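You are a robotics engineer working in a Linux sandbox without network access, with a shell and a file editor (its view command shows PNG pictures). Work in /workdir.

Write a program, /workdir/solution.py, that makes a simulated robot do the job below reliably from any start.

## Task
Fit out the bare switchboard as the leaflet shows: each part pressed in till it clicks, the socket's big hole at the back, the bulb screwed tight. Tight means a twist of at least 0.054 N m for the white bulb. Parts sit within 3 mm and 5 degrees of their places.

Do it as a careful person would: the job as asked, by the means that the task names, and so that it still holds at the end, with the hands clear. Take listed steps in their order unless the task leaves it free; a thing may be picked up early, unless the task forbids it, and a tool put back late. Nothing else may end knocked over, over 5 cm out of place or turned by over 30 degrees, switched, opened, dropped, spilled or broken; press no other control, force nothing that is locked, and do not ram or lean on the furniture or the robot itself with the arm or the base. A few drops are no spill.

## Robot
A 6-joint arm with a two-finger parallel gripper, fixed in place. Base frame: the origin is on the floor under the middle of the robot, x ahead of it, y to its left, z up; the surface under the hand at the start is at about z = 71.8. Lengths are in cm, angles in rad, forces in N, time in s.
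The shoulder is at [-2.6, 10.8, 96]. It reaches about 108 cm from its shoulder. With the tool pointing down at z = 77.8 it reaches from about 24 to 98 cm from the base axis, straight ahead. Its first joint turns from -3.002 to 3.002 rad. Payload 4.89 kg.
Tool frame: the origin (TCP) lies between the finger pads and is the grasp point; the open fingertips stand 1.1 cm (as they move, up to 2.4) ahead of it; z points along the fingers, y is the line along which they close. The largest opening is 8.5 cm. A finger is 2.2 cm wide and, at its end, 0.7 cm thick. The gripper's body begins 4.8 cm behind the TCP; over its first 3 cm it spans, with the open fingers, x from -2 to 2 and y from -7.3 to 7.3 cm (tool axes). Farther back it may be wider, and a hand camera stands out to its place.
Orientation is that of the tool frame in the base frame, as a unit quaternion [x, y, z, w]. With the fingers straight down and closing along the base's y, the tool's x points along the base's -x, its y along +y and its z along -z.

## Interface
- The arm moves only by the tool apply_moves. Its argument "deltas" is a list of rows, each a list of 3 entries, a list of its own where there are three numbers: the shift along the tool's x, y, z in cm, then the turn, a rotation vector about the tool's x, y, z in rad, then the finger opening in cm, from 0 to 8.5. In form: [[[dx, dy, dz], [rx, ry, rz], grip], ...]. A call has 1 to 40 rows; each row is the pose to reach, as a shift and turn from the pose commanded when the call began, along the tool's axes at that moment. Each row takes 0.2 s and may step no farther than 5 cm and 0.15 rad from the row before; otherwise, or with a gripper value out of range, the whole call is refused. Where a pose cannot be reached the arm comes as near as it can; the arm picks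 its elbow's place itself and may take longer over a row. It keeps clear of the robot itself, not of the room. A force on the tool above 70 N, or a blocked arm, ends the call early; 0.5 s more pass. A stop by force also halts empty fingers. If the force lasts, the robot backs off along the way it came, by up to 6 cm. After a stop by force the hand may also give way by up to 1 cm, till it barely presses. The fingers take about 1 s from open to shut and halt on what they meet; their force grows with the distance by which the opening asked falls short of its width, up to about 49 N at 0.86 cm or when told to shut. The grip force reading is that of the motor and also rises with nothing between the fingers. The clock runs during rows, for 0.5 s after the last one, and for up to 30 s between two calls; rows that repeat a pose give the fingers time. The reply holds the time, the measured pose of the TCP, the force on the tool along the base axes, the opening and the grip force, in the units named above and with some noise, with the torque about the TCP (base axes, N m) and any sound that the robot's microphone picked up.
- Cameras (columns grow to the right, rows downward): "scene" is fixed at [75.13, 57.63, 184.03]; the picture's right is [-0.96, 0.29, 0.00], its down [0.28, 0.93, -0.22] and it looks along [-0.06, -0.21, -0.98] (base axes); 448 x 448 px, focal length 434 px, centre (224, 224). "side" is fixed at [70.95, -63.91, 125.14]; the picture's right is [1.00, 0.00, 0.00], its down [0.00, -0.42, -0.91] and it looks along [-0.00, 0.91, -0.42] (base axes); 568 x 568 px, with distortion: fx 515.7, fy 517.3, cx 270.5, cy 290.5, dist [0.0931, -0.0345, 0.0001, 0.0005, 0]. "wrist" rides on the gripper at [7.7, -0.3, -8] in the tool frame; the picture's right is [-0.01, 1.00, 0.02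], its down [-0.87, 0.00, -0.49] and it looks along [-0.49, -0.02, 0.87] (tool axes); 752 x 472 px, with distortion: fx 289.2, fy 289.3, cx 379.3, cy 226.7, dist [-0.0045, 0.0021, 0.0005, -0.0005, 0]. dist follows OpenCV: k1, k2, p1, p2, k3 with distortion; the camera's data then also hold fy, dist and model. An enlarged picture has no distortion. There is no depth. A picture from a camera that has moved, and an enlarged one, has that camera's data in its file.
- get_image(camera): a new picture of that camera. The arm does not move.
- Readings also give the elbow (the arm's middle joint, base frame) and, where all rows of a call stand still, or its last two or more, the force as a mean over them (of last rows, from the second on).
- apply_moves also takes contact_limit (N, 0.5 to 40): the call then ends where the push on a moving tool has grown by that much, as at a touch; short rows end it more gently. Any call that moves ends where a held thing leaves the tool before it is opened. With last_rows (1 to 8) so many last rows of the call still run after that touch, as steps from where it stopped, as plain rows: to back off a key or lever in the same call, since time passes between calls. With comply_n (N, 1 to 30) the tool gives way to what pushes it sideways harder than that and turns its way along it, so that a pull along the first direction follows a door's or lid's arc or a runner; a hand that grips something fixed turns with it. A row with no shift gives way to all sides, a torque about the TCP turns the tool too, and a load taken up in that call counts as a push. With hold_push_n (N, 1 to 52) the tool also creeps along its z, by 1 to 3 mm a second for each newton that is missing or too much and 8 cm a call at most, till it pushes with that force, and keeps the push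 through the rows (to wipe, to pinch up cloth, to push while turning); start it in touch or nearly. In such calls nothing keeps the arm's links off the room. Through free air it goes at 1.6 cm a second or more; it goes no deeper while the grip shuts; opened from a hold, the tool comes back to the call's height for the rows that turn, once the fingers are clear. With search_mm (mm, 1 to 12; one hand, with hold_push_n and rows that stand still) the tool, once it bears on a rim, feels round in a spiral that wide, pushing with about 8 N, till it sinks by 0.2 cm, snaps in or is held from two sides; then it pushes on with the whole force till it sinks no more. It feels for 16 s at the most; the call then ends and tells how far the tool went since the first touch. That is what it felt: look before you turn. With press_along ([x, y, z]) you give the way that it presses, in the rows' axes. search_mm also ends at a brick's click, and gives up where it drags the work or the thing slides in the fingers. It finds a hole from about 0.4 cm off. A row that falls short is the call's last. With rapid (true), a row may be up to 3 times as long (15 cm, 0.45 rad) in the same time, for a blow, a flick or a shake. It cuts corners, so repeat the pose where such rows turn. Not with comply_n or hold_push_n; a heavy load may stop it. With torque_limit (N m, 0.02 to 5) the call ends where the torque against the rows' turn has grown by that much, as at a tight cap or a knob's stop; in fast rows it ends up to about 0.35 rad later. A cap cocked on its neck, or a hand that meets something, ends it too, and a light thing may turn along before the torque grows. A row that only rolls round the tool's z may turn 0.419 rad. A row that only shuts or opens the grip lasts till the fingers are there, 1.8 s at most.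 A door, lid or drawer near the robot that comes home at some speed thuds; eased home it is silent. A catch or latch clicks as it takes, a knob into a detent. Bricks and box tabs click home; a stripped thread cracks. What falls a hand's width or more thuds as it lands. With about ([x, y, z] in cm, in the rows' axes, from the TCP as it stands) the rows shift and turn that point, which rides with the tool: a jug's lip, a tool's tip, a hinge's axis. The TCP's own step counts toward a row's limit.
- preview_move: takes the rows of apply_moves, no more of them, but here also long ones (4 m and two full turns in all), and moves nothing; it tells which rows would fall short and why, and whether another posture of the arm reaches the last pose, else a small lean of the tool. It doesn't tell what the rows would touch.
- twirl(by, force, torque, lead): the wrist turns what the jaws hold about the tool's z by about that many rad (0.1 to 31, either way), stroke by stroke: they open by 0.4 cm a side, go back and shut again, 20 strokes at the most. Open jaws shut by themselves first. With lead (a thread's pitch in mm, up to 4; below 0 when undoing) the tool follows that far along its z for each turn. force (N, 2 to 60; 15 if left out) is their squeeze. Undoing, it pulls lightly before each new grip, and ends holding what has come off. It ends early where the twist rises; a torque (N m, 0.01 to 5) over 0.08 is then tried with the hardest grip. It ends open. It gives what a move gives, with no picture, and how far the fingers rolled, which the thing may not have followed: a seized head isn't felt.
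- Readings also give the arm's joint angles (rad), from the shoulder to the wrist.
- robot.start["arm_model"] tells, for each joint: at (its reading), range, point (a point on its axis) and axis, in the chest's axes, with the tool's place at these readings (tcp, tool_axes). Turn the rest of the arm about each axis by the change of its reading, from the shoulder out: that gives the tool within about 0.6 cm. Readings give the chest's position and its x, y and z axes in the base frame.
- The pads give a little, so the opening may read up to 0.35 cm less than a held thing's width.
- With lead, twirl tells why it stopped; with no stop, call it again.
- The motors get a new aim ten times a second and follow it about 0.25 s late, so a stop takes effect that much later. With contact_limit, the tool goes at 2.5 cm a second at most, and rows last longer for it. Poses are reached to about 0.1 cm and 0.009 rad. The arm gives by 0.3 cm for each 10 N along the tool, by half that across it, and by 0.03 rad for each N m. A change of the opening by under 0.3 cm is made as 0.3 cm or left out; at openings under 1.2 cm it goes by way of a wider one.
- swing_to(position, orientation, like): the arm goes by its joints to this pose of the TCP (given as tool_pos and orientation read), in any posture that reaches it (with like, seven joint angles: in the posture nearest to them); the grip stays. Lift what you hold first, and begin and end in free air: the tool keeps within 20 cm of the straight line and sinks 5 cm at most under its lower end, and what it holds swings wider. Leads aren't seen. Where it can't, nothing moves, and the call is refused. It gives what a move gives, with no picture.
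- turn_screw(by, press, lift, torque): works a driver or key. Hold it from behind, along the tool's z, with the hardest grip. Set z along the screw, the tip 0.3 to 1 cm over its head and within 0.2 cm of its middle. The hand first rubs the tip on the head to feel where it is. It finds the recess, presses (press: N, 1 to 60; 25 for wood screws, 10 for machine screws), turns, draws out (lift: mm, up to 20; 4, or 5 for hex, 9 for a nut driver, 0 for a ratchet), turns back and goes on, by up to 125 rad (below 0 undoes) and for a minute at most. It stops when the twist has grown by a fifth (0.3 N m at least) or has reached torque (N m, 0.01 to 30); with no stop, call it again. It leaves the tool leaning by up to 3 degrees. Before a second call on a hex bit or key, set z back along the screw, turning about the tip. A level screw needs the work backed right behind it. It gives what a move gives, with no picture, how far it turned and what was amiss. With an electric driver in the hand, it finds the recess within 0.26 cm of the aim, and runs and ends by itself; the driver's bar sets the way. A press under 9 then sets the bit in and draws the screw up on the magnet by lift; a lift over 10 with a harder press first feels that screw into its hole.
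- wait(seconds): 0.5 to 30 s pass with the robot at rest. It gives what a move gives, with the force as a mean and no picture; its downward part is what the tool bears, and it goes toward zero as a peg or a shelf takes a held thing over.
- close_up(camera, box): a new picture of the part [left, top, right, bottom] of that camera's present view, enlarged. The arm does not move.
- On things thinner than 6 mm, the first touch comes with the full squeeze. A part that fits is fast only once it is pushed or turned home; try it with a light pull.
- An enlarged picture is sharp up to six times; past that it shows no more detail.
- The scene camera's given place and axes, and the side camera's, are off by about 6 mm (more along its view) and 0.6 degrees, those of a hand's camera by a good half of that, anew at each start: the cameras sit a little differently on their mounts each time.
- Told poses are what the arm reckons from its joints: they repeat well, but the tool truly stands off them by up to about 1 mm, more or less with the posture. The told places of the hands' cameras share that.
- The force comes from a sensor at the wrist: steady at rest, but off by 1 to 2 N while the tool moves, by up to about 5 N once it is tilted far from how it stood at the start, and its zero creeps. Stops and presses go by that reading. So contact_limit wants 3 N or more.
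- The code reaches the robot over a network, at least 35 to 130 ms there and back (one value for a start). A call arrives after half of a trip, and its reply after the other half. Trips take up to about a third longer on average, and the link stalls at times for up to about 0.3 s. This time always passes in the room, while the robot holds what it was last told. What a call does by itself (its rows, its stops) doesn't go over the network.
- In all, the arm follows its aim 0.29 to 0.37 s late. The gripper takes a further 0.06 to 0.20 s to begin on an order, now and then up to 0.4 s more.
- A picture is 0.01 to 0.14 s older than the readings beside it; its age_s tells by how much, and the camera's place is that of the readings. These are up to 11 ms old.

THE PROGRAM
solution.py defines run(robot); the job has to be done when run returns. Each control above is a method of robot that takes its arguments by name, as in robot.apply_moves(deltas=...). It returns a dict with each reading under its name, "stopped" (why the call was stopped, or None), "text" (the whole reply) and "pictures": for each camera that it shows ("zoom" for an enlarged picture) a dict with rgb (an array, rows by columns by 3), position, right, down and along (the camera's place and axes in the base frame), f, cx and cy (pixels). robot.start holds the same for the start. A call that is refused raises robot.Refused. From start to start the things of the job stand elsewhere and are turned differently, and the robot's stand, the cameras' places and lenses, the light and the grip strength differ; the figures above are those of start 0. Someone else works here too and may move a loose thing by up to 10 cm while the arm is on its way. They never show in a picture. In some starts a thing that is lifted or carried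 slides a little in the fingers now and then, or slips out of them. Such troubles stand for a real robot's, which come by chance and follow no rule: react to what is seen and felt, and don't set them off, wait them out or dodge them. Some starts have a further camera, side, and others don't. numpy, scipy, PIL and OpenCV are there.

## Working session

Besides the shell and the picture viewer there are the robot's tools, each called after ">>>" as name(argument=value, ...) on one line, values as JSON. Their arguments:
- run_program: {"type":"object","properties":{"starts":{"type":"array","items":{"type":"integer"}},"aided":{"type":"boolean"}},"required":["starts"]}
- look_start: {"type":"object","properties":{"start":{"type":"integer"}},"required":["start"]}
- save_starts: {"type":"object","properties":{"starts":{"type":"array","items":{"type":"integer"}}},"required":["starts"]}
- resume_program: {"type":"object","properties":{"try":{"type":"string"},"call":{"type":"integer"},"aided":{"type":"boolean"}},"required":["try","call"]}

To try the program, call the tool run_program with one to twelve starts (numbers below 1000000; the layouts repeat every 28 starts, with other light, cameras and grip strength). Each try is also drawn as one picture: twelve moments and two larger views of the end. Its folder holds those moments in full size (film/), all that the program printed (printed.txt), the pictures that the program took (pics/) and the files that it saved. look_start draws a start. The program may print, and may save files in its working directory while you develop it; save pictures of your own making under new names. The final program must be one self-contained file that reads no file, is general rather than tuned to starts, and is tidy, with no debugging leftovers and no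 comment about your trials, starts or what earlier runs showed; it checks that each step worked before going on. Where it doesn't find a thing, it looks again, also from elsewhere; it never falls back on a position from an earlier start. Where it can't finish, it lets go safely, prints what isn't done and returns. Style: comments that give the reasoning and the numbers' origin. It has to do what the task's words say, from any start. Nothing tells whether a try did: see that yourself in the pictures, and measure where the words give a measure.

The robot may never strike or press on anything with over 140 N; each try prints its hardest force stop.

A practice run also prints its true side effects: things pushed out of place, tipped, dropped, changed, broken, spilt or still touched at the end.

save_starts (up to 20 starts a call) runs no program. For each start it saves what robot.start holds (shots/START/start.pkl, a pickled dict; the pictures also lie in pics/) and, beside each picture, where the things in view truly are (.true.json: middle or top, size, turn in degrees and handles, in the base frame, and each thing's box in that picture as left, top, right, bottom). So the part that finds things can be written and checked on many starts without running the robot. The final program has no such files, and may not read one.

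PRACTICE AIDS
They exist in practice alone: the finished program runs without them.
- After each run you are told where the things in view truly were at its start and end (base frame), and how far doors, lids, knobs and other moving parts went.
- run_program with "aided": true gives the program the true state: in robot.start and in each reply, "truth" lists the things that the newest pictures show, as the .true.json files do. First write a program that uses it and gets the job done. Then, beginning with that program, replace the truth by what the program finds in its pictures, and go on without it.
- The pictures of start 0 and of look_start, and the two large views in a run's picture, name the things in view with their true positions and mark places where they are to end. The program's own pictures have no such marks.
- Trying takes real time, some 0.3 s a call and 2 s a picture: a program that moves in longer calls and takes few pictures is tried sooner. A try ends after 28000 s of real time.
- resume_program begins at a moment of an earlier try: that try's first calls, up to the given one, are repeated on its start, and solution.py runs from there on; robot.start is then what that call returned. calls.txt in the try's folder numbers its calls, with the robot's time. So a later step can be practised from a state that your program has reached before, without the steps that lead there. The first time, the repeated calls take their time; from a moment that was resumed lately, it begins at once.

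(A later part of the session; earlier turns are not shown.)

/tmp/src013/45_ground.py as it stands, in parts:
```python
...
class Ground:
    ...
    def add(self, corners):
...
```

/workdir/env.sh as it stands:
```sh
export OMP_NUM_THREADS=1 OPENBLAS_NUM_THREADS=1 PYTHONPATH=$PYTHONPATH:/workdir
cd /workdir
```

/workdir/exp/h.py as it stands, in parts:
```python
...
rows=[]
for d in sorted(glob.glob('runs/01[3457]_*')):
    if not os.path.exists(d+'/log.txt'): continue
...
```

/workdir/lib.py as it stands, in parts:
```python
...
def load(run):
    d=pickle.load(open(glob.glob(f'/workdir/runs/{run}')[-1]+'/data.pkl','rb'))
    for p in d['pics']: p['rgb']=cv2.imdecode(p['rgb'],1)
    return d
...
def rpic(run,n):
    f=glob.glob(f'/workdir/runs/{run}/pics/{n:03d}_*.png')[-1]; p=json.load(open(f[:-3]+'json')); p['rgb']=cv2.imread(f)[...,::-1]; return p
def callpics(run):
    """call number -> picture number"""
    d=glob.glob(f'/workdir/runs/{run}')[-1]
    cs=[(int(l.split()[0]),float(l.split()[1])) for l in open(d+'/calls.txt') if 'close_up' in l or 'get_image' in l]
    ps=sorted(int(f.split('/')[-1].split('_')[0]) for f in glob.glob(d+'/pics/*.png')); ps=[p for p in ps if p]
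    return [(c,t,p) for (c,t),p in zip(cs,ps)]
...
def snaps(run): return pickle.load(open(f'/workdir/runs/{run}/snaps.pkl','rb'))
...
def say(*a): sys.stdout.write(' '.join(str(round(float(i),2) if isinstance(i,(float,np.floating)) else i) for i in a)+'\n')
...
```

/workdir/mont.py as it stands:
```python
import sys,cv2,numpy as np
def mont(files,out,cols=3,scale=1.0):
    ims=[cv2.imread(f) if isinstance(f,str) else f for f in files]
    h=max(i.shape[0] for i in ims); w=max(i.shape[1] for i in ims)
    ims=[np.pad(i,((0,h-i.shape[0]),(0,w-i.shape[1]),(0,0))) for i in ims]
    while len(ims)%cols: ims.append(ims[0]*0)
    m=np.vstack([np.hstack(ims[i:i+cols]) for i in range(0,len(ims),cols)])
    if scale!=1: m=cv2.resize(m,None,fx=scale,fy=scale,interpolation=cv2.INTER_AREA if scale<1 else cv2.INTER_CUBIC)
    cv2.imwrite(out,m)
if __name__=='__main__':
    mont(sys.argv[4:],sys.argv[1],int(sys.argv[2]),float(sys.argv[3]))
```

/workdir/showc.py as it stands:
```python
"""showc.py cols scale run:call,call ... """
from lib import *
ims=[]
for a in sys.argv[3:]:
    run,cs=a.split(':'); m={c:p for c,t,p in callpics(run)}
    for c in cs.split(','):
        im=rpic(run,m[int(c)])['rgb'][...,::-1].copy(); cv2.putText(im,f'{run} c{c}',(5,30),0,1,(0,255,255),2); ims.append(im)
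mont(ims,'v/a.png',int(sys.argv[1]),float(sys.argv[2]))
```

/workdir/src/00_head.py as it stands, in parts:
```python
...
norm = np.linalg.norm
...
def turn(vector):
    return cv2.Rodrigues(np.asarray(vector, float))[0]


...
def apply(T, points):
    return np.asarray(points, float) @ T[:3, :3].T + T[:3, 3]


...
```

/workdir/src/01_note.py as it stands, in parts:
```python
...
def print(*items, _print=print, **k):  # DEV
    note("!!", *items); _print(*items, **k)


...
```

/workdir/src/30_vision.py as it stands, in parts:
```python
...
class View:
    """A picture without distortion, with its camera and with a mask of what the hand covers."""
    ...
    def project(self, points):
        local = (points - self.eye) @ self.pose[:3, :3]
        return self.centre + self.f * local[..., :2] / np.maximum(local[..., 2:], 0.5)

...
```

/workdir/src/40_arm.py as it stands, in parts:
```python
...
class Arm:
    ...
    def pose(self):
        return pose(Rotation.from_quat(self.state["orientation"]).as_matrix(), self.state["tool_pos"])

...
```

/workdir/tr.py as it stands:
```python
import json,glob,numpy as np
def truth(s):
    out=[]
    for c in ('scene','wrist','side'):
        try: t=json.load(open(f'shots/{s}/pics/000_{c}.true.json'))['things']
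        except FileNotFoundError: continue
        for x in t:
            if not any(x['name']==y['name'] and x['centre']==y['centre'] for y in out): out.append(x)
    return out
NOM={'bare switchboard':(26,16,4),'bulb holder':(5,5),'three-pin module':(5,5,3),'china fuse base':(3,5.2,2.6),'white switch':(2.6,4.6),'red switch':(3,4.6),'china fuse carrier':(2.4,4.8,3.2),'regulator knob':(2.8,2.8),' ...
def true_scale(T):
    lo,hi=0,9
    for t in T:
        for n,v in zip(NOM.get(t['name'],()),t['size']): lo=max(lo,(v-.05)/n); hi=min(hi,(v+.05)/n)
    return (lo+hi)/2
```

View /workdir/v/a.png

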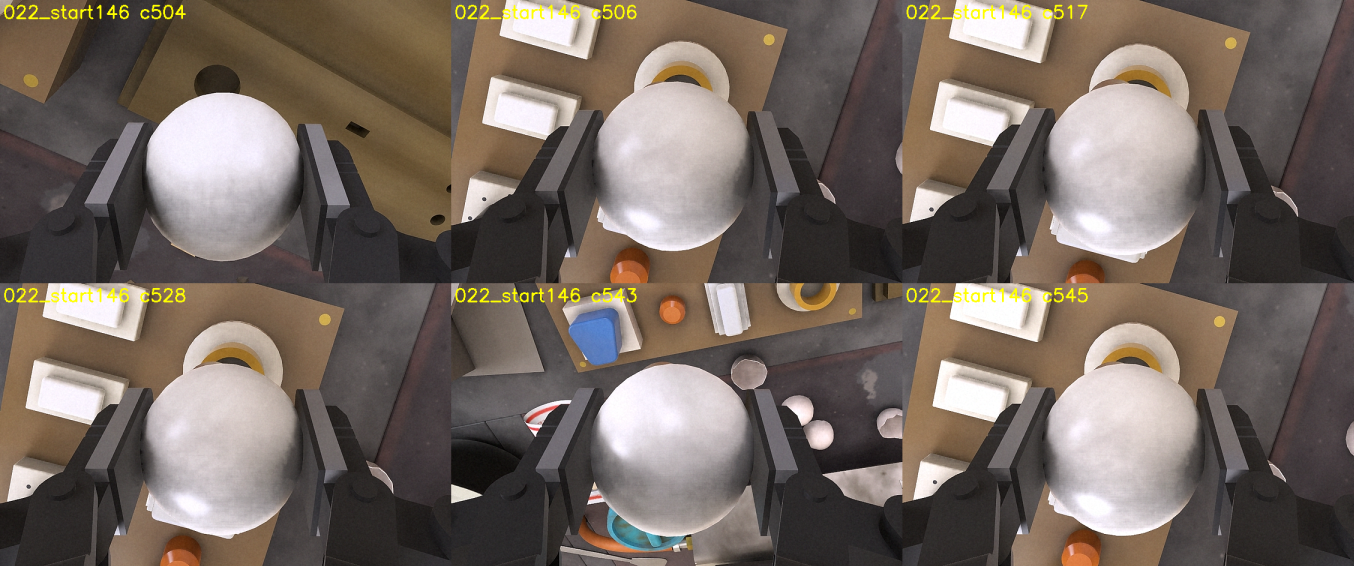

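```bash
cd /workdir && . ./env.sh && python3 showc.py 3 0.6 022_start174:649,651 022_start147:502 022_start146:473,475,494,496,498,504
```

```text
(no output)
```

View /workdir/v/a.png

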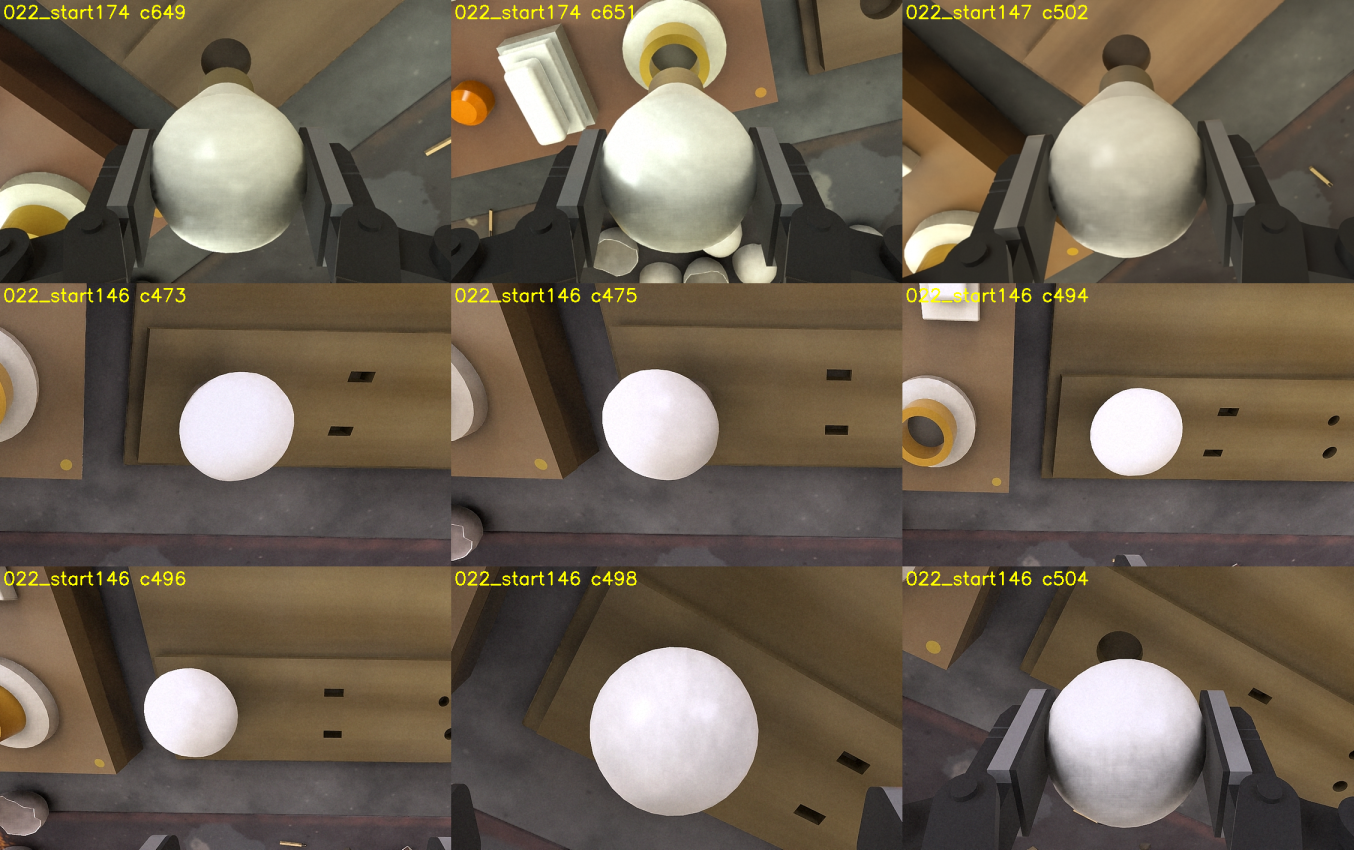

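```bash
cd /workdir && . ./env.sh && grep -H "seated" runs/01[57]_start*/log.txt runs/022_start*/log.txt | awk '{print $3, $0}' | sort -n | head -14 | cut -c1-150; echo; sed -n '/== fuse carrier/,/== knob/p' runs/022_start174/log.txt | cut -c1-170; echo; grep -h "!!" runs/017_start*/log.txt runs/022_start*/log.txt | cut -d' ' -f2- | sort | uniq -c | sort -rn
```

```text
0.47 runs/022_start149/log.txt:382     seated 0.47 [ 0.05 -0.02  0.12] [0. 0. 0.]
0.58 runs/022_start149/log.txt:184     seated 0.58 [0.   0.01 0.05] [-0.  0. -0.]
0.59 runs/022_start148/log.txt:451     seated 0.59 [-0.01 -0.02  0.14] [-0. -0. -0.]
0.61 runs/022_start202/log.txt:423     seated 0.61 [-0.03  0.01  0.11] [-0. -0.  0.]
0.63 runs/022_start149/log.txt:353     seated 0.63 [ 0.06 -0.08 -0.14] [-0. -0. -0.]
0.66 runs/015_start72/log.txt:487     seated 0.66 [ 0.02 -0.03  0.1 ] [-0.   -0.    0.01]
0.67 runs/015_start63/log.txt:433     seated 0.67 [0.01 0.02 0.08] [-0.  0.  0.]
0.67 runs/015_start81/log.txt:446     seated 0.67 [-0.01  0.01  0.06] [-0.  0.  0.]
0.67 runs/017_start108/log.txt:380     seated 0.67 [ 0.01 -0.03  0.06] [-0.  0. -0.]
0.7 runs/022_start146/log.txt:409     seated 0.7 [-0.04 -0.01  0.16] [ 0. -0.  0.]
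0.7 runs/022_start152/log.txt:375     seated 0.7 [-0.01  0.04  0.1 ] [ 0. -0.  0.]
0.71 runs/015_start70/log.txt:418     seated 0.71 [ 0.01 -0.02  0.09] [ 0.  0. -0.]
0.71 runs/017_start87/log.txt:430     seated 0.71 [-0.02 -0.    0.11] [ 0. -0.  0.]
0.71 runs/022_start151/log.txt:433     seated 0.71 [-0.01  0.02  0.13] [ 0.  0. -0.]

389 == fuse carrier 621.3 76.99
393     seen [('fuse carrier', 0.74, 0)] 5
393     plan True 1.03 [0.04 0.  ] 4.34 5.54
395     last look 0.94 [-0.02  0.02 -0.  ]
398     grip 4.34 4.32 45.2 [-0.01  0.2   1.36]
400     weight -4.6
407     last look 0.0 [ 0.05  0.04 -0.  ]
407 !! Trying again: the fuse carrier is no longer where it was.
411     board 0.95 [0.05 0.03 0.  ]
415     seen [('fuse carrier', 0.82, 109)] 5
415     plan False 4.71 [11.23  6.89] 5.21 6.41
417     last look 0.9 [ 0.01  0.03 -0.  ]
420     grip 5.21 5.2 44.9 [-0.13 -0.08  1.01]
421     weight -0.49
423     held 0.94 0.94 [-0.05  0.05 -0.02] [ 0.   0.  -0.1]
426     held 0.98 0.98 [ 0.    0.01 -0.  ] [ 0.  0. -0.]
428     set down [ 0.06  0.   -0.08] 113.11 6.97
436     seen [('fuse carrier', 0.87, 111)] 5
436     plan False 3.53 [44.64 66.  ] 5.21 6.41
438     last look 0.92 [-0.   -0.01 -0.01]
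441     grip 5.21 5.2 43.8 [ 0.11 -0.78 -0.26]
442     weight -1.17
444     held 0.84 0.84 [-0.02  0.04  0.  ] [ 0.  0. -0.]
447     held 0.88 0.88 [-0.01  0.02 -0.  ] [ 0.  0. -0.]
449     set down [-0.03  0.03 -0.08] 0.0 65.83
456     seen [('knob', 0.87, 0), ('fuse carrier', 0.83, 0)] 5
456     plan True 0.04 [0.25 0.  ] 1.52 2.72
458     last look 0.94 [-0.03 -0.05 -0.  ]
461     grip 1.52 1.52 46.0 [-0.31 -0.31  0.77]
462     weight -0.63
464     held 0.73 0.73 [-0.02  0.04 -0.  ] [0.  0.  0.1]
465     stop: stopped in row 6: the held thing left the tool; the commanded pose is now the measured one
465 !! Trying again: stopped on the way: stopped in row 6: the held thing left the tool; the commanded pose is now the measured one.
469     board 0.95 [-0.02 -0.03 -0.  ]
469 !! Looking for the fuse carrier.
471     board 0.95 [ 0.01  0.01 -0.  ]
475     seen [('knob', 0.81, 0), ('fuse carrier', 0.74, 109)] 5
479     seen [('knob', 0.87, 0), ('fuse carrier', 0.82, 109)] 5
479     plan False 3.71 [42.53 66.  ] 5.21 6.41
481     last look 0.86 [-0.01 -0.   -0.  ]
484     grip 5.21 5.2 45.1 [-0.08 -0.02 -0.12]
485     weight -1.14
487     held 0.74 0.74 [-0.04  0.05 -0.01] [ 0.   0.  -0.1]
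489     held 0.88 0.88 [-0.01  0.01 -0.  ] [ 0.  -0.  -0.1]
491     set down [-0.01  0.06 -0.06] 0.0 65.82
498     seen [('knob', 0.93, 0), ('fuse carrier', 0.84, 0)] 5
498     plan True 0.03 [0. 0.] 1.52 2.72
500     last look 0.95 [-0.02 -0.02 -0.  ]
503     grip 1.52 1.52 45.4 [ 0.16 -0.38  0.43]
504     weight -0.84
506     held 0.73 0.73 [-0.01  0.06 -0.  ] [0.  0.  0.2]
508     held 0.79 0.79 [-0.01  0.01  0.  ] [ 0.  0. -0.]
509     board 0.95 [ 0.01 -0.02  0.01]
512     touch 0.71 [ 0.   -0.01] 0.01
513     heard: snap 836.7
513     push 20 0.1 [-2.62 -0.91 11.22] None
523     board 0.87 [ 0.03 -0.01  0.01]
523     seated 0.8 [ 0.01 -0.04  0.19] [ 0.   -0.    0.01]
523 == knob 847.6 112.02

     22 !! All parts are fitted, and the bulb is tight.
      3 !! Trying again: the bulb has slipped out of the fingers.
      3 !! Trying again: the adaptor met something on its way to the seat.
      3 !! Looking for the bulb.
      2 !! Trying again: the fuse carrier is stuck.
      2 !! Trying again: the fingers did not close on the bulb as they should.
      2 !! Trying again: the bulb holder is no longer where it was.
      2 !! Looking for the bulb holder.
      1 !! Trying again: the regulator has slipped out of the fingers.
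      1 !! Trying again: the fuse carrier is no longer where it was.
      1 !! Trying again: the fuse base is no longer where it was.
      1 !! Trying again: the fuse base has slipped out of the fingers.
      1 !! Trying again: the bulb holder is not home yet.
      1 !! Trying again: the bulb does not enter its seat.
      1 !! Trying again: stopped on the way: stopped in row 6: the held thing left the tool; the commanded pose is now the measured one.
      1 !! Looking for the regulator.
      1 !! Looking for the fuse carrier.
      1 !! Looking for the fuse base.
```

```bash
cd /workdir && . ./env.sh && python3 showc.py 3 0.6 022_start174:395,407,413,464 022_start149:380,382,184,353 022_start148:451; python3 - <<'E'
import pickle
for s,cs in ((174,range(396,407)),(146,range(352,353)),):
    S=pickle.load(open(f'/workdir/runs/022_start{s}/snaps.pkl','rb'))
    for c in cs:
        d=S[c]; r=d['reply']
        k=d['call'][1]
        if 'time' in r and 'grip_width' in r: print(s,c,d['call'][0],len(k.get('deltas',[])),k.get('deltas',[[0,0,0]])[-1], 't',r['time'],'w',r['grip_width'],'f',r['grasp_force'],r['tool_pos'],r['contact_force'],r['stopped'],[l for l in r['text'].splitlines() if l.startswith('heard')])
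E
grep -B12 -A14 "adaptor met" runs/0{17,22}_start*/log.txt | cut -c1-170 | head -90
```

```text
174 396 apply_moves 3 [[0.0214, 0.0382, -0.0019], [0.0003, -0.00202, -0.00276], np.float64(5.5404)] t 634.1 w 5.52 f 0.0 [61.8, 72.62, 81.42] [-0.5, -0.2, 0.9] None []
174 397 apply_moves 8 [[0.0205, 0.0133, 3.9944], [0.0001, -0.00077, -0.00052], np.float64(5.5404)] t 636.4 w 5.52 f 0.0 [61.73, 72.63, 77.5] [-0.4, -0.7, 0.6] None []
174 398 apply_moves 2 [[0.0, 0.0, 0.0], [0.0, 0.0, 0.0], 0.0] t 638.1 w 4.32 f 45.2 [61.74, 72.62, 77.54] [-1.1, -0.4, 2.9] None []
174 399 apply_moves 4 [[-0.0029, 0.0006, -1.6], [0.0, 0.0, 0.0], 0.0] t 640.4 w 4.32 f 44.6 [61.68, 72.59, 79.14] [-0.1, 0.2, -4.0] None []
174 400 apply_moves 3 [[0.0, 0.0, 0.0], [0.0, 0.0, 0.0], 0.0] t 641.7 w 4.32 f 44.1 [61.67, 72.58, 79.14] [0.4, 1.1, -4.1] None []
174 401 apply_moves 6 [[0.0029, -0.0006, 1.6], [0.0, 0.0, 0.0], 0.0] t 643.6 w 4.32 f 44.3 [61.65, 72.51, 77.57] [-1.5, -1.2, -2.0] None []
174 402 apply_moves 3 [[0.0001, 0.0001, 0.1129], [0.0, 0.0, 0.0], 0.0] t 644.9 w 4.32 f 44.3 [61.64, 72.52, 77.57] [-1.3, -0.2, 2.8] None []
174 403 apply_moves 2 [[0.0, 0.0, 0.0], [0.0, 0.0, 0.0], 5.0200000000000005] t 648.1 w 5.0 f 0.1 [61.71, 72.6, 77.56] [-0.7, 0.2, 0.7] None []
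174 404 apply_moves 3 [[-0.0026, -0.0112, -2.0], [0.0, 0.0, 0.0], 5.0200000000000005] t 649.4 w 5.0 f 0.1 [61.7, 72.62, 79.38] [-0.6, 0.1, -0.4] None []
174 405 apply_moves 2 [[-0.0077, -0.0151, -3.0], [0.0, 0.0, 0.0], 5.0200000000000005] t 650.5 w 5.0 f 0.1 [61.68, 72.63, 82.37] [-0.2, -0.4, 0.3] None []
174 406 apply_moves 14 [[-0.4076, -0.2035, 0.6851], [-0.08726, -0.08366, -1.56776], 8.5] t 654.0 w 8.53 f 0.0 [62.22, 72.77, 81.7] [-0.2, -0.9, 0.7] None []
146 352 apply_moves 2 [[0.0, 0.0, 0.0], [0.0, 0.0, 0.0], 4.901680000000001] t 562.1 w 4.92 f 0.0 [80.87, 34.51, 79.92] [-0.2, 0.2, -0.3] None []
runs/017_start88/log.txt-472     push 30 0.01 [-6.36 -1.86 27.59] None
runs/017_start88/log.txt-481     board 0.9 [-0.   -0.02  0.03]
runs/017_start88/log.txt-481     seated 0.99 [-0.02 -0.01  0.08] [ 0.  0. -0.]
runs/017_start88/log.txt-481 == adaptor 759.8 91.91
runs/017_start88/log.txt-485     seen [('adaptor', 0.98, 0)] 4
runs/017_start88/log.txt-485     plan True 0.16 [0. 0.] 3.42 4.62
runs/017_start88/log.txt-487     last look 0.91 [ 0.03  0.   -0.  ]
runs/017_start88/log.txt-490     grip 3.42 3.4 46.9 [0.18 0.63 0.13]
runs/017_start88/log.txt-491     weight -1.0
runs/017_start88/log.txt-493     held 0.16 0.16 [0.   0.01 0.  ] [ 0.  0. -0.]
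runs/017_start88/log.txt-496     held 0.06 0.3 [ 0.8  -0.02  1.04] [ 0.  17.9 -0. ]
runs/017_start88/log.txt-497     board 0.93 [-0.02  0.02  0.01]
runs/017_start88/log.txt:498 !! Trying again: the adaptor met something on its way to the seat.
runs/017_start88/log.txt-502     board 0.93 [ 0.05 -0.03  0.  ]
runs/017_start88/log.txt-503     held 0.51 0.51 [ 0.01 -0.01  0.  ] [-0.  0.  0.]
runs/017_start88/log.txt-505     held 0.37 0.37 [ 0.   -0.01  0.  ] [-0.  0.  0.]
runs/017_start88/log.txt-506     board 0.94 [-0.05  0.02  0.  ]
runs/017_start88/log.txt:507 !! Trying again: the adaptor met something on its way to the seat.
runs/017_start88/log.txt-511     board 0.94 [ 0.01 -0.01 -0.  ]
runs/017_start88/log.txt-512     held 0.49 0.49 [-0. -0.  0.] [-0.  0.  0.]
runs/017_start88/log.txt-514     held 0.39 0.39 [-0.01 -0.02 -0.  ] [-0.  0. -0.]
runs/017_start88/log.txt-515     board 0.92 [-0.01  0.02  0.01]
runs/017_start88/log.txt:516 !! Trying again: the adaptor met something on its way to the seat.
runs/017_start88/log.txt-520     board 0.94 [ 0.02 -0.01  0.  ]
runs/017_start88/log.txt-521     held 0.5 0.5 [ 0. -0.  0.] [ 0.  0. -0.]
runs/017_start88/log.txt-523     held 0.46 0.46 [ 0.01 -0.    0.  ] [-0.  0. -0.]
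runs/017_start88/log.txt-525     set down [ 0.   -0.05  0.57] 0.0 17.73
runs/017_start88/log.txt-532     seen [('adaptor', 0.95, 0)] 4
runs/017_start88/log.txt-532     plan True 0.16 [0.2 0. ] 3.42 4.62
runs/017_start88/log.txt-534     last look 0.97 [ 0.01  0.01 -0.  ]
runs/017_start88/log.txt-537     grip 3.42 3.4 47.0 [-0.39  0.2   1.  ]
runs/017_start88/log.txt-538     weight -0.31
runs/017_start88/log.txt-540     held 0.85 0.85 [0.01 0.01 0.01] [-0.  0.  0.]
runs/017_start88/log.txt-543     held 0.86 0.86 [-0.    0.01  0.01] [-0.  0.  0.]
runs/017_start88/log.txt-544     board 0.94 [-0.    0.02  0.01]
runs/017_start88/log.txt-547     touch 1.25 [-0.03  0.01] 0.03
runs/017_start88/log.txt-548     light push 1.0
```

View /workdir/v/a.png

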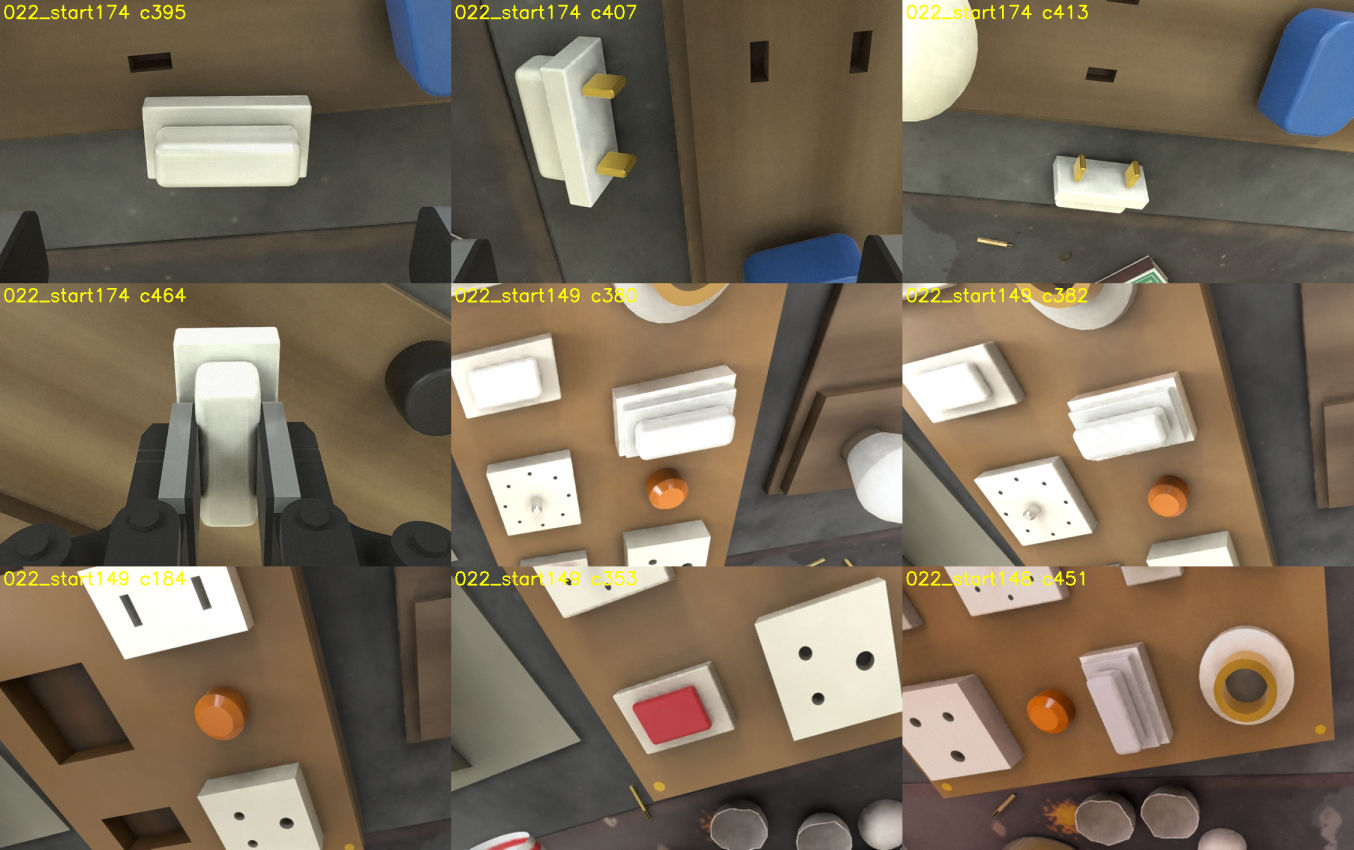

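```bash
cd /workdir && . ./env.sh && python3 - <<'E'
import glob,re,collections,numpy as np
np.set_printoptions(precision=2,suppress=True,linewidth=200)
D=collections.defaultdict(list)
for f in glob.glob('runs/01[457]_*/log.txt')+glob.glob('runs/022_*/log.txt'):
    for l in open(f):
        m=re.match(r'\d+ == (\D+) ',l)
        if m: name=m.group(1)
        m=re.match(r'(\d+) +seated (\S+) \[(.*?)\] \[(.*?)\]',l)
        if m:
            o=np.array(m.group(3).split(),float); r=np.array(m.group(4).split(),float)
            D[name].append([float(m.group(2)),*o,np.linalg.norm(r[:2])])
            if abs(o[2])>0.2: print(f,name,l.strip())
for n,a in D.items():
    a=np.array(a); print(f'{n:14}',len(a),'score',np.percentile(a[:,0],[0,5,50]),'z',np.percentile(a[:,3],[0,5,50,95,100]),'xy',np.median(a[:,1:3],0),abs(a[:,1:3]).max(),'tilt',a[:,4].max())
E
```

```text
runs/015_start72/log.txt bulb holder 104     seated 0.91 [-0.01 -0.    0.28] [0. 0. 0.]
runs/022_start140/log.txt bulb holder 77     seated 0.9 [ 0.   -0.    0.32] [-0.  0. -0.]
bulb holder    47 score [0.85 0.87 0.93] z [-0.06 -0.02  0.03  0.18  0.32] xy [ 0.   -0.01] 0.06 tilt 0.01
socket         45 score [0.81 0.84 0.96] z [-0.06 -0.03  0.03  0.12  0.13] xy [0. 0.] 0.07 tilt 0.01
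fuse base      45 score [0.72 0.8  0.93] z [-0.07 -0.02  0.05  0.1   0.12] xy [ 0.   -0.01] 0.06 tilt 0.0
pilot lamp     45 score [0.58 0.84 0.95] z [-0.02 -0.02  0.04  0.11  0.17] xy [-0.01  0.  ] 0.05 tilt 0.0
white switch   90 score [0.76 0.82 0.88] z [0.01 0.04 0.09 0.16 0.19] xy [0.   0.01] 0.06 tilt 0.0
regulator      45 score [0.77 0.86 0.93] z [-0.03 -0.02  0.04  0.09  0.1 ] xy [0. 0.] 0.06 tilt 0.0
red switch     45 score [0.63 0.76 0.91] z [-0.14  0.01  0.08  0.12  0.13] xy [0. 0.] 0.08 tilt 0.0
fuse carrier   44 score [0.47 0.6  0.76] z [0.   0.01 0.09 0.15 0.19] xy [ 0.   -0.02] 0.05 tilt 0.0
knob           43 score [0.81 0.88 0.96] z [-0.09 -0.05  0.01  0.07  0.08] xy [-0.01  0.  ] 0.09 tilt 0.0
adaptor        43 score [0.77 0.84 0.94] z [-0.07 -0.03  0.02  0.09  0.13] xy [0.   0.01] 0.07 tilt 0.0
bulb           43 score [0.81 0.85 0.93] z [-0.04 -0.04  0.01  0.12  0.19] xy [-0.01  0.  ] 0.06 tilt 0.0
```

```bash
cd /workdir && . ./env.sh && cat > exp/leaf.py <<'E'
from lib import *
import os
ims=[];seen=set()
for d in sorted(glob.glob('runs/01[3457]_*')+glob.glob('runs/022_*')):
    if not os.path.exists(d+'/log.txt'): continue
    run=os.path.basename(d); L=[l for l in open(d+'/log.txt') if ' leaflet ' in l and '!!' not in l]
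    if len(L)<2: continue
    m=re.match(r'(\d+) leaflet (\S+) \[(.*?)\] (\S+) (\S+)',L[-2])
    c=int(m.group(1)); T=pose(turn(Z*float(m.group(4))),np.array(m.group(3).split(),float)); s=float(m.group(5))
    v=View(rpic(run,[p for cc,t,p in callpics(run) if cc==c][0]))
    q=v.project(apply(T,np.array([[-20,12.8,27.2],[20,12.8,27.2],[20,0,0],[-20,0,0]])*s))
    W,H=240,180
    im=cv2.warpPerspective(v.rgb[...,::-1].copy(),cv2.getPerspectiveTransform(q.astype('f4'),np.array([[0,0],[W,0],[W,H],[0,H]],'f4')),(W,H),flags=cv2.INTER_CUBIC)
    n=int(run.split('start')[1]); seen.add(n%28)
    cv2.putText(im,str(n),(2,14),0,.5,(0,0,255),1); ims.append(im)
say(len(ims),sorted(set(range(28))-seen))
mont(ims,'v/a.png',8,1)
E
PYTHONPATH=. python3 exp/leaf.py; head -5 runs/022_start140/calls.txt | cut -c1-300
```

```text
1 0.1 s get_image
2 0.1 s get_image
3 7.6 s apply_moves
4 7.6 s get_image
5 11.3 s apply_movesTraceback (most recent call last):
  File "/workdir/exp/leaf.py", line 1, in <module>
    from lib import *
  File "/workdir/lib.py", line 2, in <module>
    for _f in sorted(glob.glob('/workdir/src/*.py')): exec(compile(open(_f).read(),_f,'exec'))
                                                      ~~~~^^^^^^^^^^^^^^^^^^^^^^^^^^^^^^^^^^^^
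  File "/workdir/src/00_head.py", line 10, in <module>
    import cv2
ModuleNotFoundError: No module named 'cv2'
```

View /workdir/v/a.png

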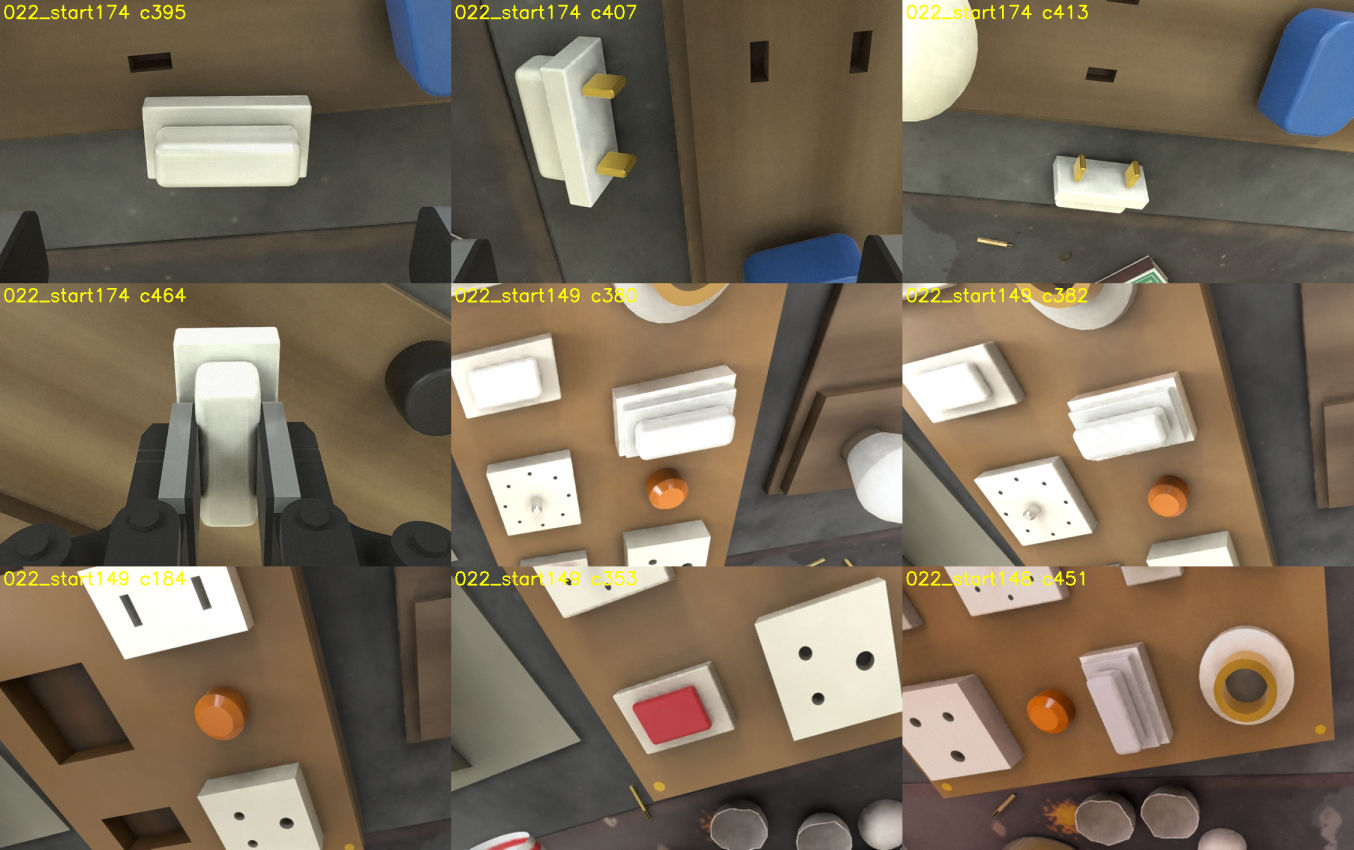

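```bash
cd /workdir && cat src/10_shape.py src/30_vision.py
```

```text
# ------------------------------------------------------------------ shapes

HUES = ("white", "bright", "dark", "orange", "red", "blue", "brass", "steel", "wood")


def circle(radius, z, x=0.0, y=0.0, n=24):
    a = np.arange(n) * 2 * np.pi / n
    return np.column_stack([x + radius * np.cos(a), y + radius * np.sin(a), np.full(n, z)])


def oblong(width, length, z, x=0.0, y=0.0):
    return np.array([[x + i * width / 2, y + j * length / 2, z] for i, j in ((-1, -1), (1, -1), (1, 1), (-1, 1))])


def box(width, length, z0, z1, x=0.0, y=0.0):
    return np.vstack([oblong(width, length, z, x, y) for z in (z0, z1)])


def rod(radius, z0, z1, x=0.0, y=0.0, n=24):
    return np.vstack([circle(radius, z, x, y, n) for z in (z0, z1)])


def rounded(core, radius):
    """The corners of a solid that is the core grown by a radius."""
    ways = unit(np.array([w for w in grid(*[(-1, 0, 1)] * 3) if w.any()]))
    return (core[:, None] + radius * ways).reshape(-1, 3)


def along_edge(a, b, spacing):
    """An edge cut into pieces (middle, direction, length)."""
    n = max(1, round(norm(b - a) / spacing))
    return [(a + (b - a) * (i + 0.5) / n, unit(b - a), norm(b - a) / n) for i in range(n)]


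def along_outline(outline, spacing):
    return [piece for a, b in zip(outline, np.roll(outline, -1, 0)) for piece in along_edge(a, b, spacing)]


class Shape:
    """A thing made of convex solids (colour, corners) and of flat marks on them (colour, outline)."""

    def __init__(self, solids, marks=(), scale=1.0, spacing=0.3):
        self.colours = [colour for colour, _ in solids]
        self.solids = [corners * scale for _, corners in solids]
        self.marks = [(colour, outline * scale) for colour, outline in marks]
        self.corners = np.vstack(self.solids)
        self.middle = (self.corners.min(0) + self.corners.max(0)) / 2
        self.radius = norm(self.corners - self.middle, axis=1).max()
        planes, edges, patches = [], [], []
        for index, (colour, corners) in enumerate(zip(self.colours, self.solids)):
            hull = ConvexHull(corners)
            normals = hull.equations[:, :3]
            planes.append(np.unique(hull.equations.round(6), axis=0))
            for face, (vertices, neighbours) in enumerate(zip(hull.simplices, hull.neighbors)):
                for k, other in enumerate(neighbours):
                    bend = normals[face] @ normals[other]
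                    if other > face and bend < 0.9999:
                        # A bend of under 53 degrees is a facet of something round: it shows only as outline.
                        edges += [(*piece, normals[face], normals[other], bend < 0.6, False, index, colour)
                                  for piece in along_edge(*corners[np.delete(vertices, k)], spacing)]
            patches += [(point, normal, index, HUES.index(colour)) for point, normal in self._scatter(hull, 2 * spacing)]
        for colour, outline in self.marks:
            normal = unit(np.cross(outline[1] - outline[0], outline[2] - outline[1]))
            edges += [(*piece, normal, np.cross(piece[1], normal), True, True, -1, colour)
                      for piece in along_outline(outline, spacing)]
        self.planes = np.vstack(planes)
        self.first_plane = np.cumsum([0] + [len(p) for p in planes[:-1]])
        (self.point, self.tangent, self.length, self.face_a, self.face_b, self.sharp, self.is_mark, self.owner,
         self.edge_colour) = map(np.array, zip(*edges))
        self.patch, self.patch_normal, self.patch_owner, self.patch_hue = map(np.array, zip(*patches))

    @staticmethod
    def _scatter(hull, spacing):
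        """Points spread evenly over a hull's faces (by an additive sequence), with their normals."""
        a, b, c = hull.points[hull.simplices].transpose(1, 0, 2)
        area = np.cumsum(norm(np.cross(b - a, c - a), axis=1)) / 2
        i = np.arange(max(4, int(area[-1] / spacing ** 2))) + 0.5
        face = np.searchsorted(area, i / len(i) * area[-1])
        u, v = np.sqrt(i * 0.7548777 % 1)[:, None], (i * 0.5698403 % 1)[:, None]
        return zip((1 - u) * a[face] + u * (1 - v) * b[face] + u * v * c[face], hull.equations[face, :3])

    def distance(self, points):
        """How far points (in the shape's frame) lie outside it, at least; below 0 inside."""
        heights = points @ self.planes[:, :3].T + self.planes[:, 3]
        return np.maximum.reduceat(heights, self.first_plane, axis=1).min(1)

    def hides(self, points, eye, owner=None):
        """Whether a solid, other than a point's own, lies between that point and the eye."""
        height = points @ self.planes[:, :3].T + self.planes[:, 3] + 0.004
        rise = (eye - points) @ self.planes[:, :3].T
        cut = -height / np.where(abs(rise) < 1e-9, 1e-9, rise)
        enter = np.maximum.reduceat(np.where(rise < -1e-9, cut, 0), self.first_plane, axis=1)
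        leave = np.minimum.reduceat(np.where(rise < -1e-9, 1, cut), self.first_plane, axis=1)
        crossed = np.minimum(leave, 1) > np.maximum(enter, 0)
        if owner is not None:
            crossed &= owner[:, None] != np.arange(len(self.solids))
        return crossed.any(1)

    def edges_seen(self, eye):
        """The edge pieces that show from the eye, and for each whether it bounds its solid or mark."""
        sight = eye - self.point
        a, b = (sight * self.face_a).sum(1) > 0, (sight * self.face_b).sum(1) > 0
        index = np.flatnonzero(np.where(self.is_mark, a, (a != b) | (a & self.sharp)))
        index = index[~self.hides(self.point[index], eye, self.owner[index])]
        return index, np.where(self.is_mark, self.edge_colour != "crease", a != b)[index]

    def patches_seen(self, eye):
        index = np.flatnonzero((unit(eye - self.patch) * self.patch_normal).sum(1) > 0.3)
        return index[~self.hides(self.patch[index], eye, self.patch_owner[index])]


# ------------------------------------------------------------------ pictures and fitting


def camera_pose(picture):
    axes = np.column_stack([picture["right"], picture["down"], picture["along"]])
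    return pose(Rotation.from_matrix(axes).as_matrix(), picture["position"])


class View:
    """A picture without distortion, with its camera and with a mask of what the hand covers."""

    def __init__(self, picture, mount=np.eye(4), cast=1.0):
        self.rgb, self.f, self.cast = np.ascontiguousarray(picture["rgb"]), picture["f"], np.float32(cast)
        self.centre = np.array([picture["cx"], picture["cy"]]) - 0.5  # pixel i spans i to i + 1
        if "dist" in picture:
            lens = np.array([[self.f, 0, self.centre[0]], [0, picture["fy"], self.centre[1]], [0, 0, 1]])
            ideal = lens.copy()
            ideal[1, 1] = self.f
            self.rgb = cv2.undistort(self.rgb, lens, np.array(picture["dist"], float), None, ideal)
        self.size = np.array(self.rgb.shape[1::-1])
        self.told = camera_pose(picture)
        self.pose = self.told @ mount
        self.free = np.ones(self.rgb.shape[:2], np.uint8)
        self._tones, self._lines = {}, {}

    @property
    def eye(self):
        return self.pose[:3, 3]

    def project(self, points):
        local = (points - self.eye) @ self.pose[:3, :3]
        return self.centre + self.f * local[..., :2] / np.maximum(local[..., 2:], 0.5)

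    def rays(self, pixels):
        flat = (np.asarray(pixels, float) - self.centre) / self.f
        return unit(np.concatenate([flat, np.ones_like(flat[..., :1])], -1)) @ self.pose[:3, :3].T

    def on_level(self, pixels, z):
        rays = self.rays(pixels)
        return self.eye + rays * (z - self.eye[2]) / rays[..., 2:]

    def density(self, point):
        """Pixels to the cm at a point."""
        return self.f / max(3.0, (point - self.eye) @ self.pose[:3, 2])

    def cover(self, corners):
        outline = cv2.convexHull(np.clip(self.project(corners), -9000, 9000).astype(np.int32))
        cv2.fillConvexPoly(self.free, outline, 0)

    def at(self, image, pixels):
        column, row = ((pixels[..., i] + 0.5).astype(np.int32).clip(0, self.size[i] - 1) for i in (0, 1))
        return image.reshape(-1, *image.shape[2:]).take(row * self.size[0] + column, axis=0)

    def shows(self, pixels):
        return (pixels > 2).all(-1) & (pixels < self.size - 3).all(-1) & (self.at(self.free, pixels) > 0)

    def tone(self, blur=1):
        """The square root of the colours, so that edges in the dark count about as much as bright ones."""
        if blur not in self._tones:
            self._tones[blur] = cv2.GaussianBlur(np.sqrt(self.rgb.astype(np.float32) + 8), (0, 0), blur)
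        return self._tones[blur]

    def greys(self):
        """The tints of all pixels that are nearly grey."""
        rgb = cv2.blur(self.rgb, (3, 3)).astype(np.float32)
        grey = rgb[(rgb.min(2) > 0.65 * rgb.max(2)) & (rgb.max(2) < 245) & (rgb.min(2) > 40)]
        return grey / grey.mean(1, keepdims=True)

    def colours(self):
        """For each pixel, which of the HUES it may be."""
        rgb = (cv2.blur(self.rgb, (3, 3)).astype(np.float32) + 1) / self.cast
        r, g, b = np.moveaxis(rgb, -1, 0)
        low, high = rgb.min(2), rgb.max(2)
        white = min(255, max(np.percentile(low, 99), 2.6 * np.median(low)))  # the counter has a third of its brightness
        pale, warm = low > 0.62 * high, (b < 0.65 * r) & (g > 0.55 * r)
        self.dev = rgb  # DEV
        return np.dstack([pale & (low > 0.42 * white), pale & (low > 0.64 * white), (high < 0.5 * white) & (high - low < 24),
                          (b < 0.54 * r) & (g < 0.72 * r) & (g - b > 0.13 * r) & (r - g > 52),
                          (g < 0.55 * r) & (g - b < 0.2 * r) & (r > 100), (b > 1.35 * r) & (b - r > 18),
                          warm, low > 0.5 * high, warm])

    def lines(self, spread):
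        spread = round(1.25 ** round(np.log(max(spread, 1)) / np.log(1.25)), 2)
        if spread not in self._lines:
            self._lines[spread] = line_map(self.tone(), cv2.erode(self.free, np.ones((5, 5))), spread)
        return self._lines[spread]


def line_map(tone, valid, spread):
    """The edges of a picture, smeared by spread pixels, as (cos, sin) of twice their direction.
    Its product with that of a model's edge is about 1 on a like edge, and averages to 0 in clutter."""
    dx, dy = cv2.Sobel(tone, -1, 1, 0) / 4, cv2.Sobel(tone, -1, 0, 1) / 4
    xx, yy, xy = (dx * dx).sum(2), (dy * dy).sum(2), (dx * dy).sum(2)
    thin = cv2.Canny((dx * 1000).astype(np.int16), (dy * 1000).astype(np.int16), 60, 100, L2gradient=True) > 0
    lines = np.dstack([yy - xx, -2 * xy]) * (thin * valid / (xx + yy + 0.3 ** 2))[..., None]
    lines = cv2.GaussianBlur(lines.astype(np.float32), (0, 0), spread) * np.float32(2.5 * spread)
    return lines / np.maximum(1, norm(lines, axis=2, keepdims=True))


def doubled(direction):
    x, y = np.moveaxis(unit(direction), -1, 0)
    return np.stack([x * x - y * y, 2 * x * y], -1).astype(np.float32)


class Edges:
    """Where a picture shows the edges of a shape, sought within reach (cm) of where a pose puts them."""

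    def __init__(self, shape, T, view, reach, others=()):
        index, bounds = shape.edges_seen(apply(inverse(T), view.eye))
        points = apply(T, shape.point[index])
        keep = view.shows(view.project(points)) & ~hidden(points, view.eye, others)
        index, bounds, points = index[keep], bounds[keep], points[keep]
        self.local, self.length, self.colour = shape.point[index], shape.length[index], shape.edge_colour[index]
        self.bounds, self.is_mark, self.view = bounds, shape.is_mark[index], view
        self.plane, self.strength, self.miss = np.zeros((0, 3)), np.zeros(0), np.zeros(0)
        if not len(index):
            return
        pixels = view.project(points)
        along = view.project(points + 0.01 * shape.tangent[index] @ T[:3, :3].T) - pixels
        density = view.f / np.maximum((points - view.eye) @ view.pose[:3, 2], 3)
        self.length = self.length * np.minimum(1, norm(along, axis=1) / (0.01 * density))  # as foreshortened
        along = unit(along)
        outward = view.project(points + 0.01 * (shape.face_a + shape.face_b)[index] @ T[:3, :3].T) - pixels
        outward[self.is_mark] = (view.project(points + 0.01 * shape.face_b[index] @ T[:3, :3].T) - pixels)[self.is_mark]
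        across = along[:, ::-1] * [1, -1]
        across *= np.where((across * outward).sum(1) < 0, -1, 1)[:, None]

        span = np.maximum(2.5, reach * density)
        blur = 1 if np.median(span) < 18 else 2 if np.median(span) < 36 else 4
        steps = np.linspace(-1, 1, 25)
        line = (pixels[:, None] + across[:, None] * (span[:, None] * steps)[..., None])

        def tone(offset):
            where = (line + blur * offset[:, None]).astype(np.float32)
            return cv2.remap(view.tone(blur), where[..., 0], where[..., 1], cv2.INTER_LINEAR,
                             borderMode=cv2.BORDER_REPLICATE)

        change = tone(across) - tone(-across)
        contrast = np.maximum(0, norm(change, axis=2) - 0.7 * norm(tone(along) - tone(-along), axis=2))
        # White plastic is brighter than what lies round it; dark plastic and holes are darker.
        expected = np.isin(self.colour, ("dark", "hole")).astype(int) - (self.colour == "white")
        likely = np.where((expected * bounds)[:, None] * change.sum(2) < 0, 0.25, 1) * contrast
        peak = np.zeros_like(contrast)
        peak[:, 1:-1] = (contrast[:, 1:-1] > contrast[:, :-2]) & (contrast[:, 1:-1] >= contrast[:, 2:])
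        best = np.clip((peak * np.sqrt(likely) * np.exp(-steps ** 2)).argmax(1), 1, len(steps) - 2)
        rows = np.arange(len(best))
        a, b, c = (contrast[rows, best + k] for k in (-1, 0, 1))
        offset = span * (steps[best] + (steps[1] - steps[0]) * np.clip((a - c) / np.minimum(2 * (a - 2 * b + c), -1e-9), -0.5, 0.5))
        found = pixels + across * offset[:, None]
        # Each edge piece found has to lie in a plane through the eye; its normal is kept in the camera's axes.
        self.plane = unit(np.cross(view.rays(found), view.rays(found + along))) @ view.pose[:3, :3]
        self.strength = np.clip(((peak * likely)[rows, best] - 0.08) / 0.35, 0, 1)  # grain alone gives about 0.1
        self.miss = offset / density

    def support(self, tolerance):
        """For each edge piece, from 0 to 1, how plainly the picture shows it just there."""
        return self.strength * np.exp(-0.5 * (self.miss / tolerance) ** 2)

    def errors(self, T, camera=None, scale=1.0):
        camera = self.view.pose if camera is None else camera
        return (apply(inverse(camera) @ T, self.local * scale) * self.plane).sum(1)


def hidden(points, eye, others):
    """Which points are behind one of the others, given as (shape, pose)."""
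    result = np.zeros(len(points), bool)
    for shape, T in others:
        near = np.flatnonzero(norm(np.cross(unit(points - eye), apply(T, shape.middle) - eye), axis=1) < shape.radius)
        if len(near):
            result[near] |= shape.hides(apply(inverse(T), points[near]), apply(inverse(T), eye))
    return result


def fit_pose(shape, T, views, reaches, others=(), slack=(0.5, 0.5, 0.5, 2, 2, 2), axes=np.eye(3)):
    """Move a shape till its edges lie on those in the views, seeking them within ever less reach.
    slack tells how far the pose given may be wrong: three turns and three shifts, in the axes given."""
    first = T
    frame = np.kron(np.eye(2), axes)
    prior = frame @ np.diag(1 / np.square(slack)) @ frame.T
    for reach in reaches:
        seen = [Edges(shape, T, view, reach, others) for view in views]
        planes = np.vstack([e.plane @ e.view.pose[:3, :3].T for e in seen])
        local = np.vstack([e.local for e in seen]) - shape.middle
        trust = np.concatenate([e.strength * e.length for e in seen])
        for spread in (reach / 2, reach / 4, reach / 5):
            error = np.concatenate([e.errors(T) for e in seen])
            # Stray edges count for little, and none for more than the models are worth: half a millimetre.
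            weight = trust / (1 + (error / spread) ** 2) / (spread ** 2 + 0.05 ** 2)
            slope = np.hstack([np.cross(local @ T[:3, :3].T, planes), planes])
            middle = apply(T, shape.middle)
            strayed = np.r_[turn_vector(T[:3, :3] @ first[:3, :3].T), middle - apply(first, shape.middle)]
            step = -np.linalg.solve(slope.T * weight @ slope + prior, slope.T @ (weight * error) + prior @ strayed)
            T = shifted(turned(T, step[:3], middle), step[3:])
    return T


def edge_share(shape, T, views, tolerance, least=1.0, inner=1.0):
    """The share of a shape's edges that the views bear out, counted on at least so many cm of them.
    inner is the weight of edges within one piece of plastic, which often don't show."""
    seen = [Edges(shape, T, view, 2.5 * tolerance) for view in views]
    weights = np.concatenate([e.length * np.where(e.bounds | (e.colour == "wood"), 1, inner) for e in seen])
    return np.concatenate([e.support(tolerance) for e in seen]) @ weights / max(least, weights.sum())
```

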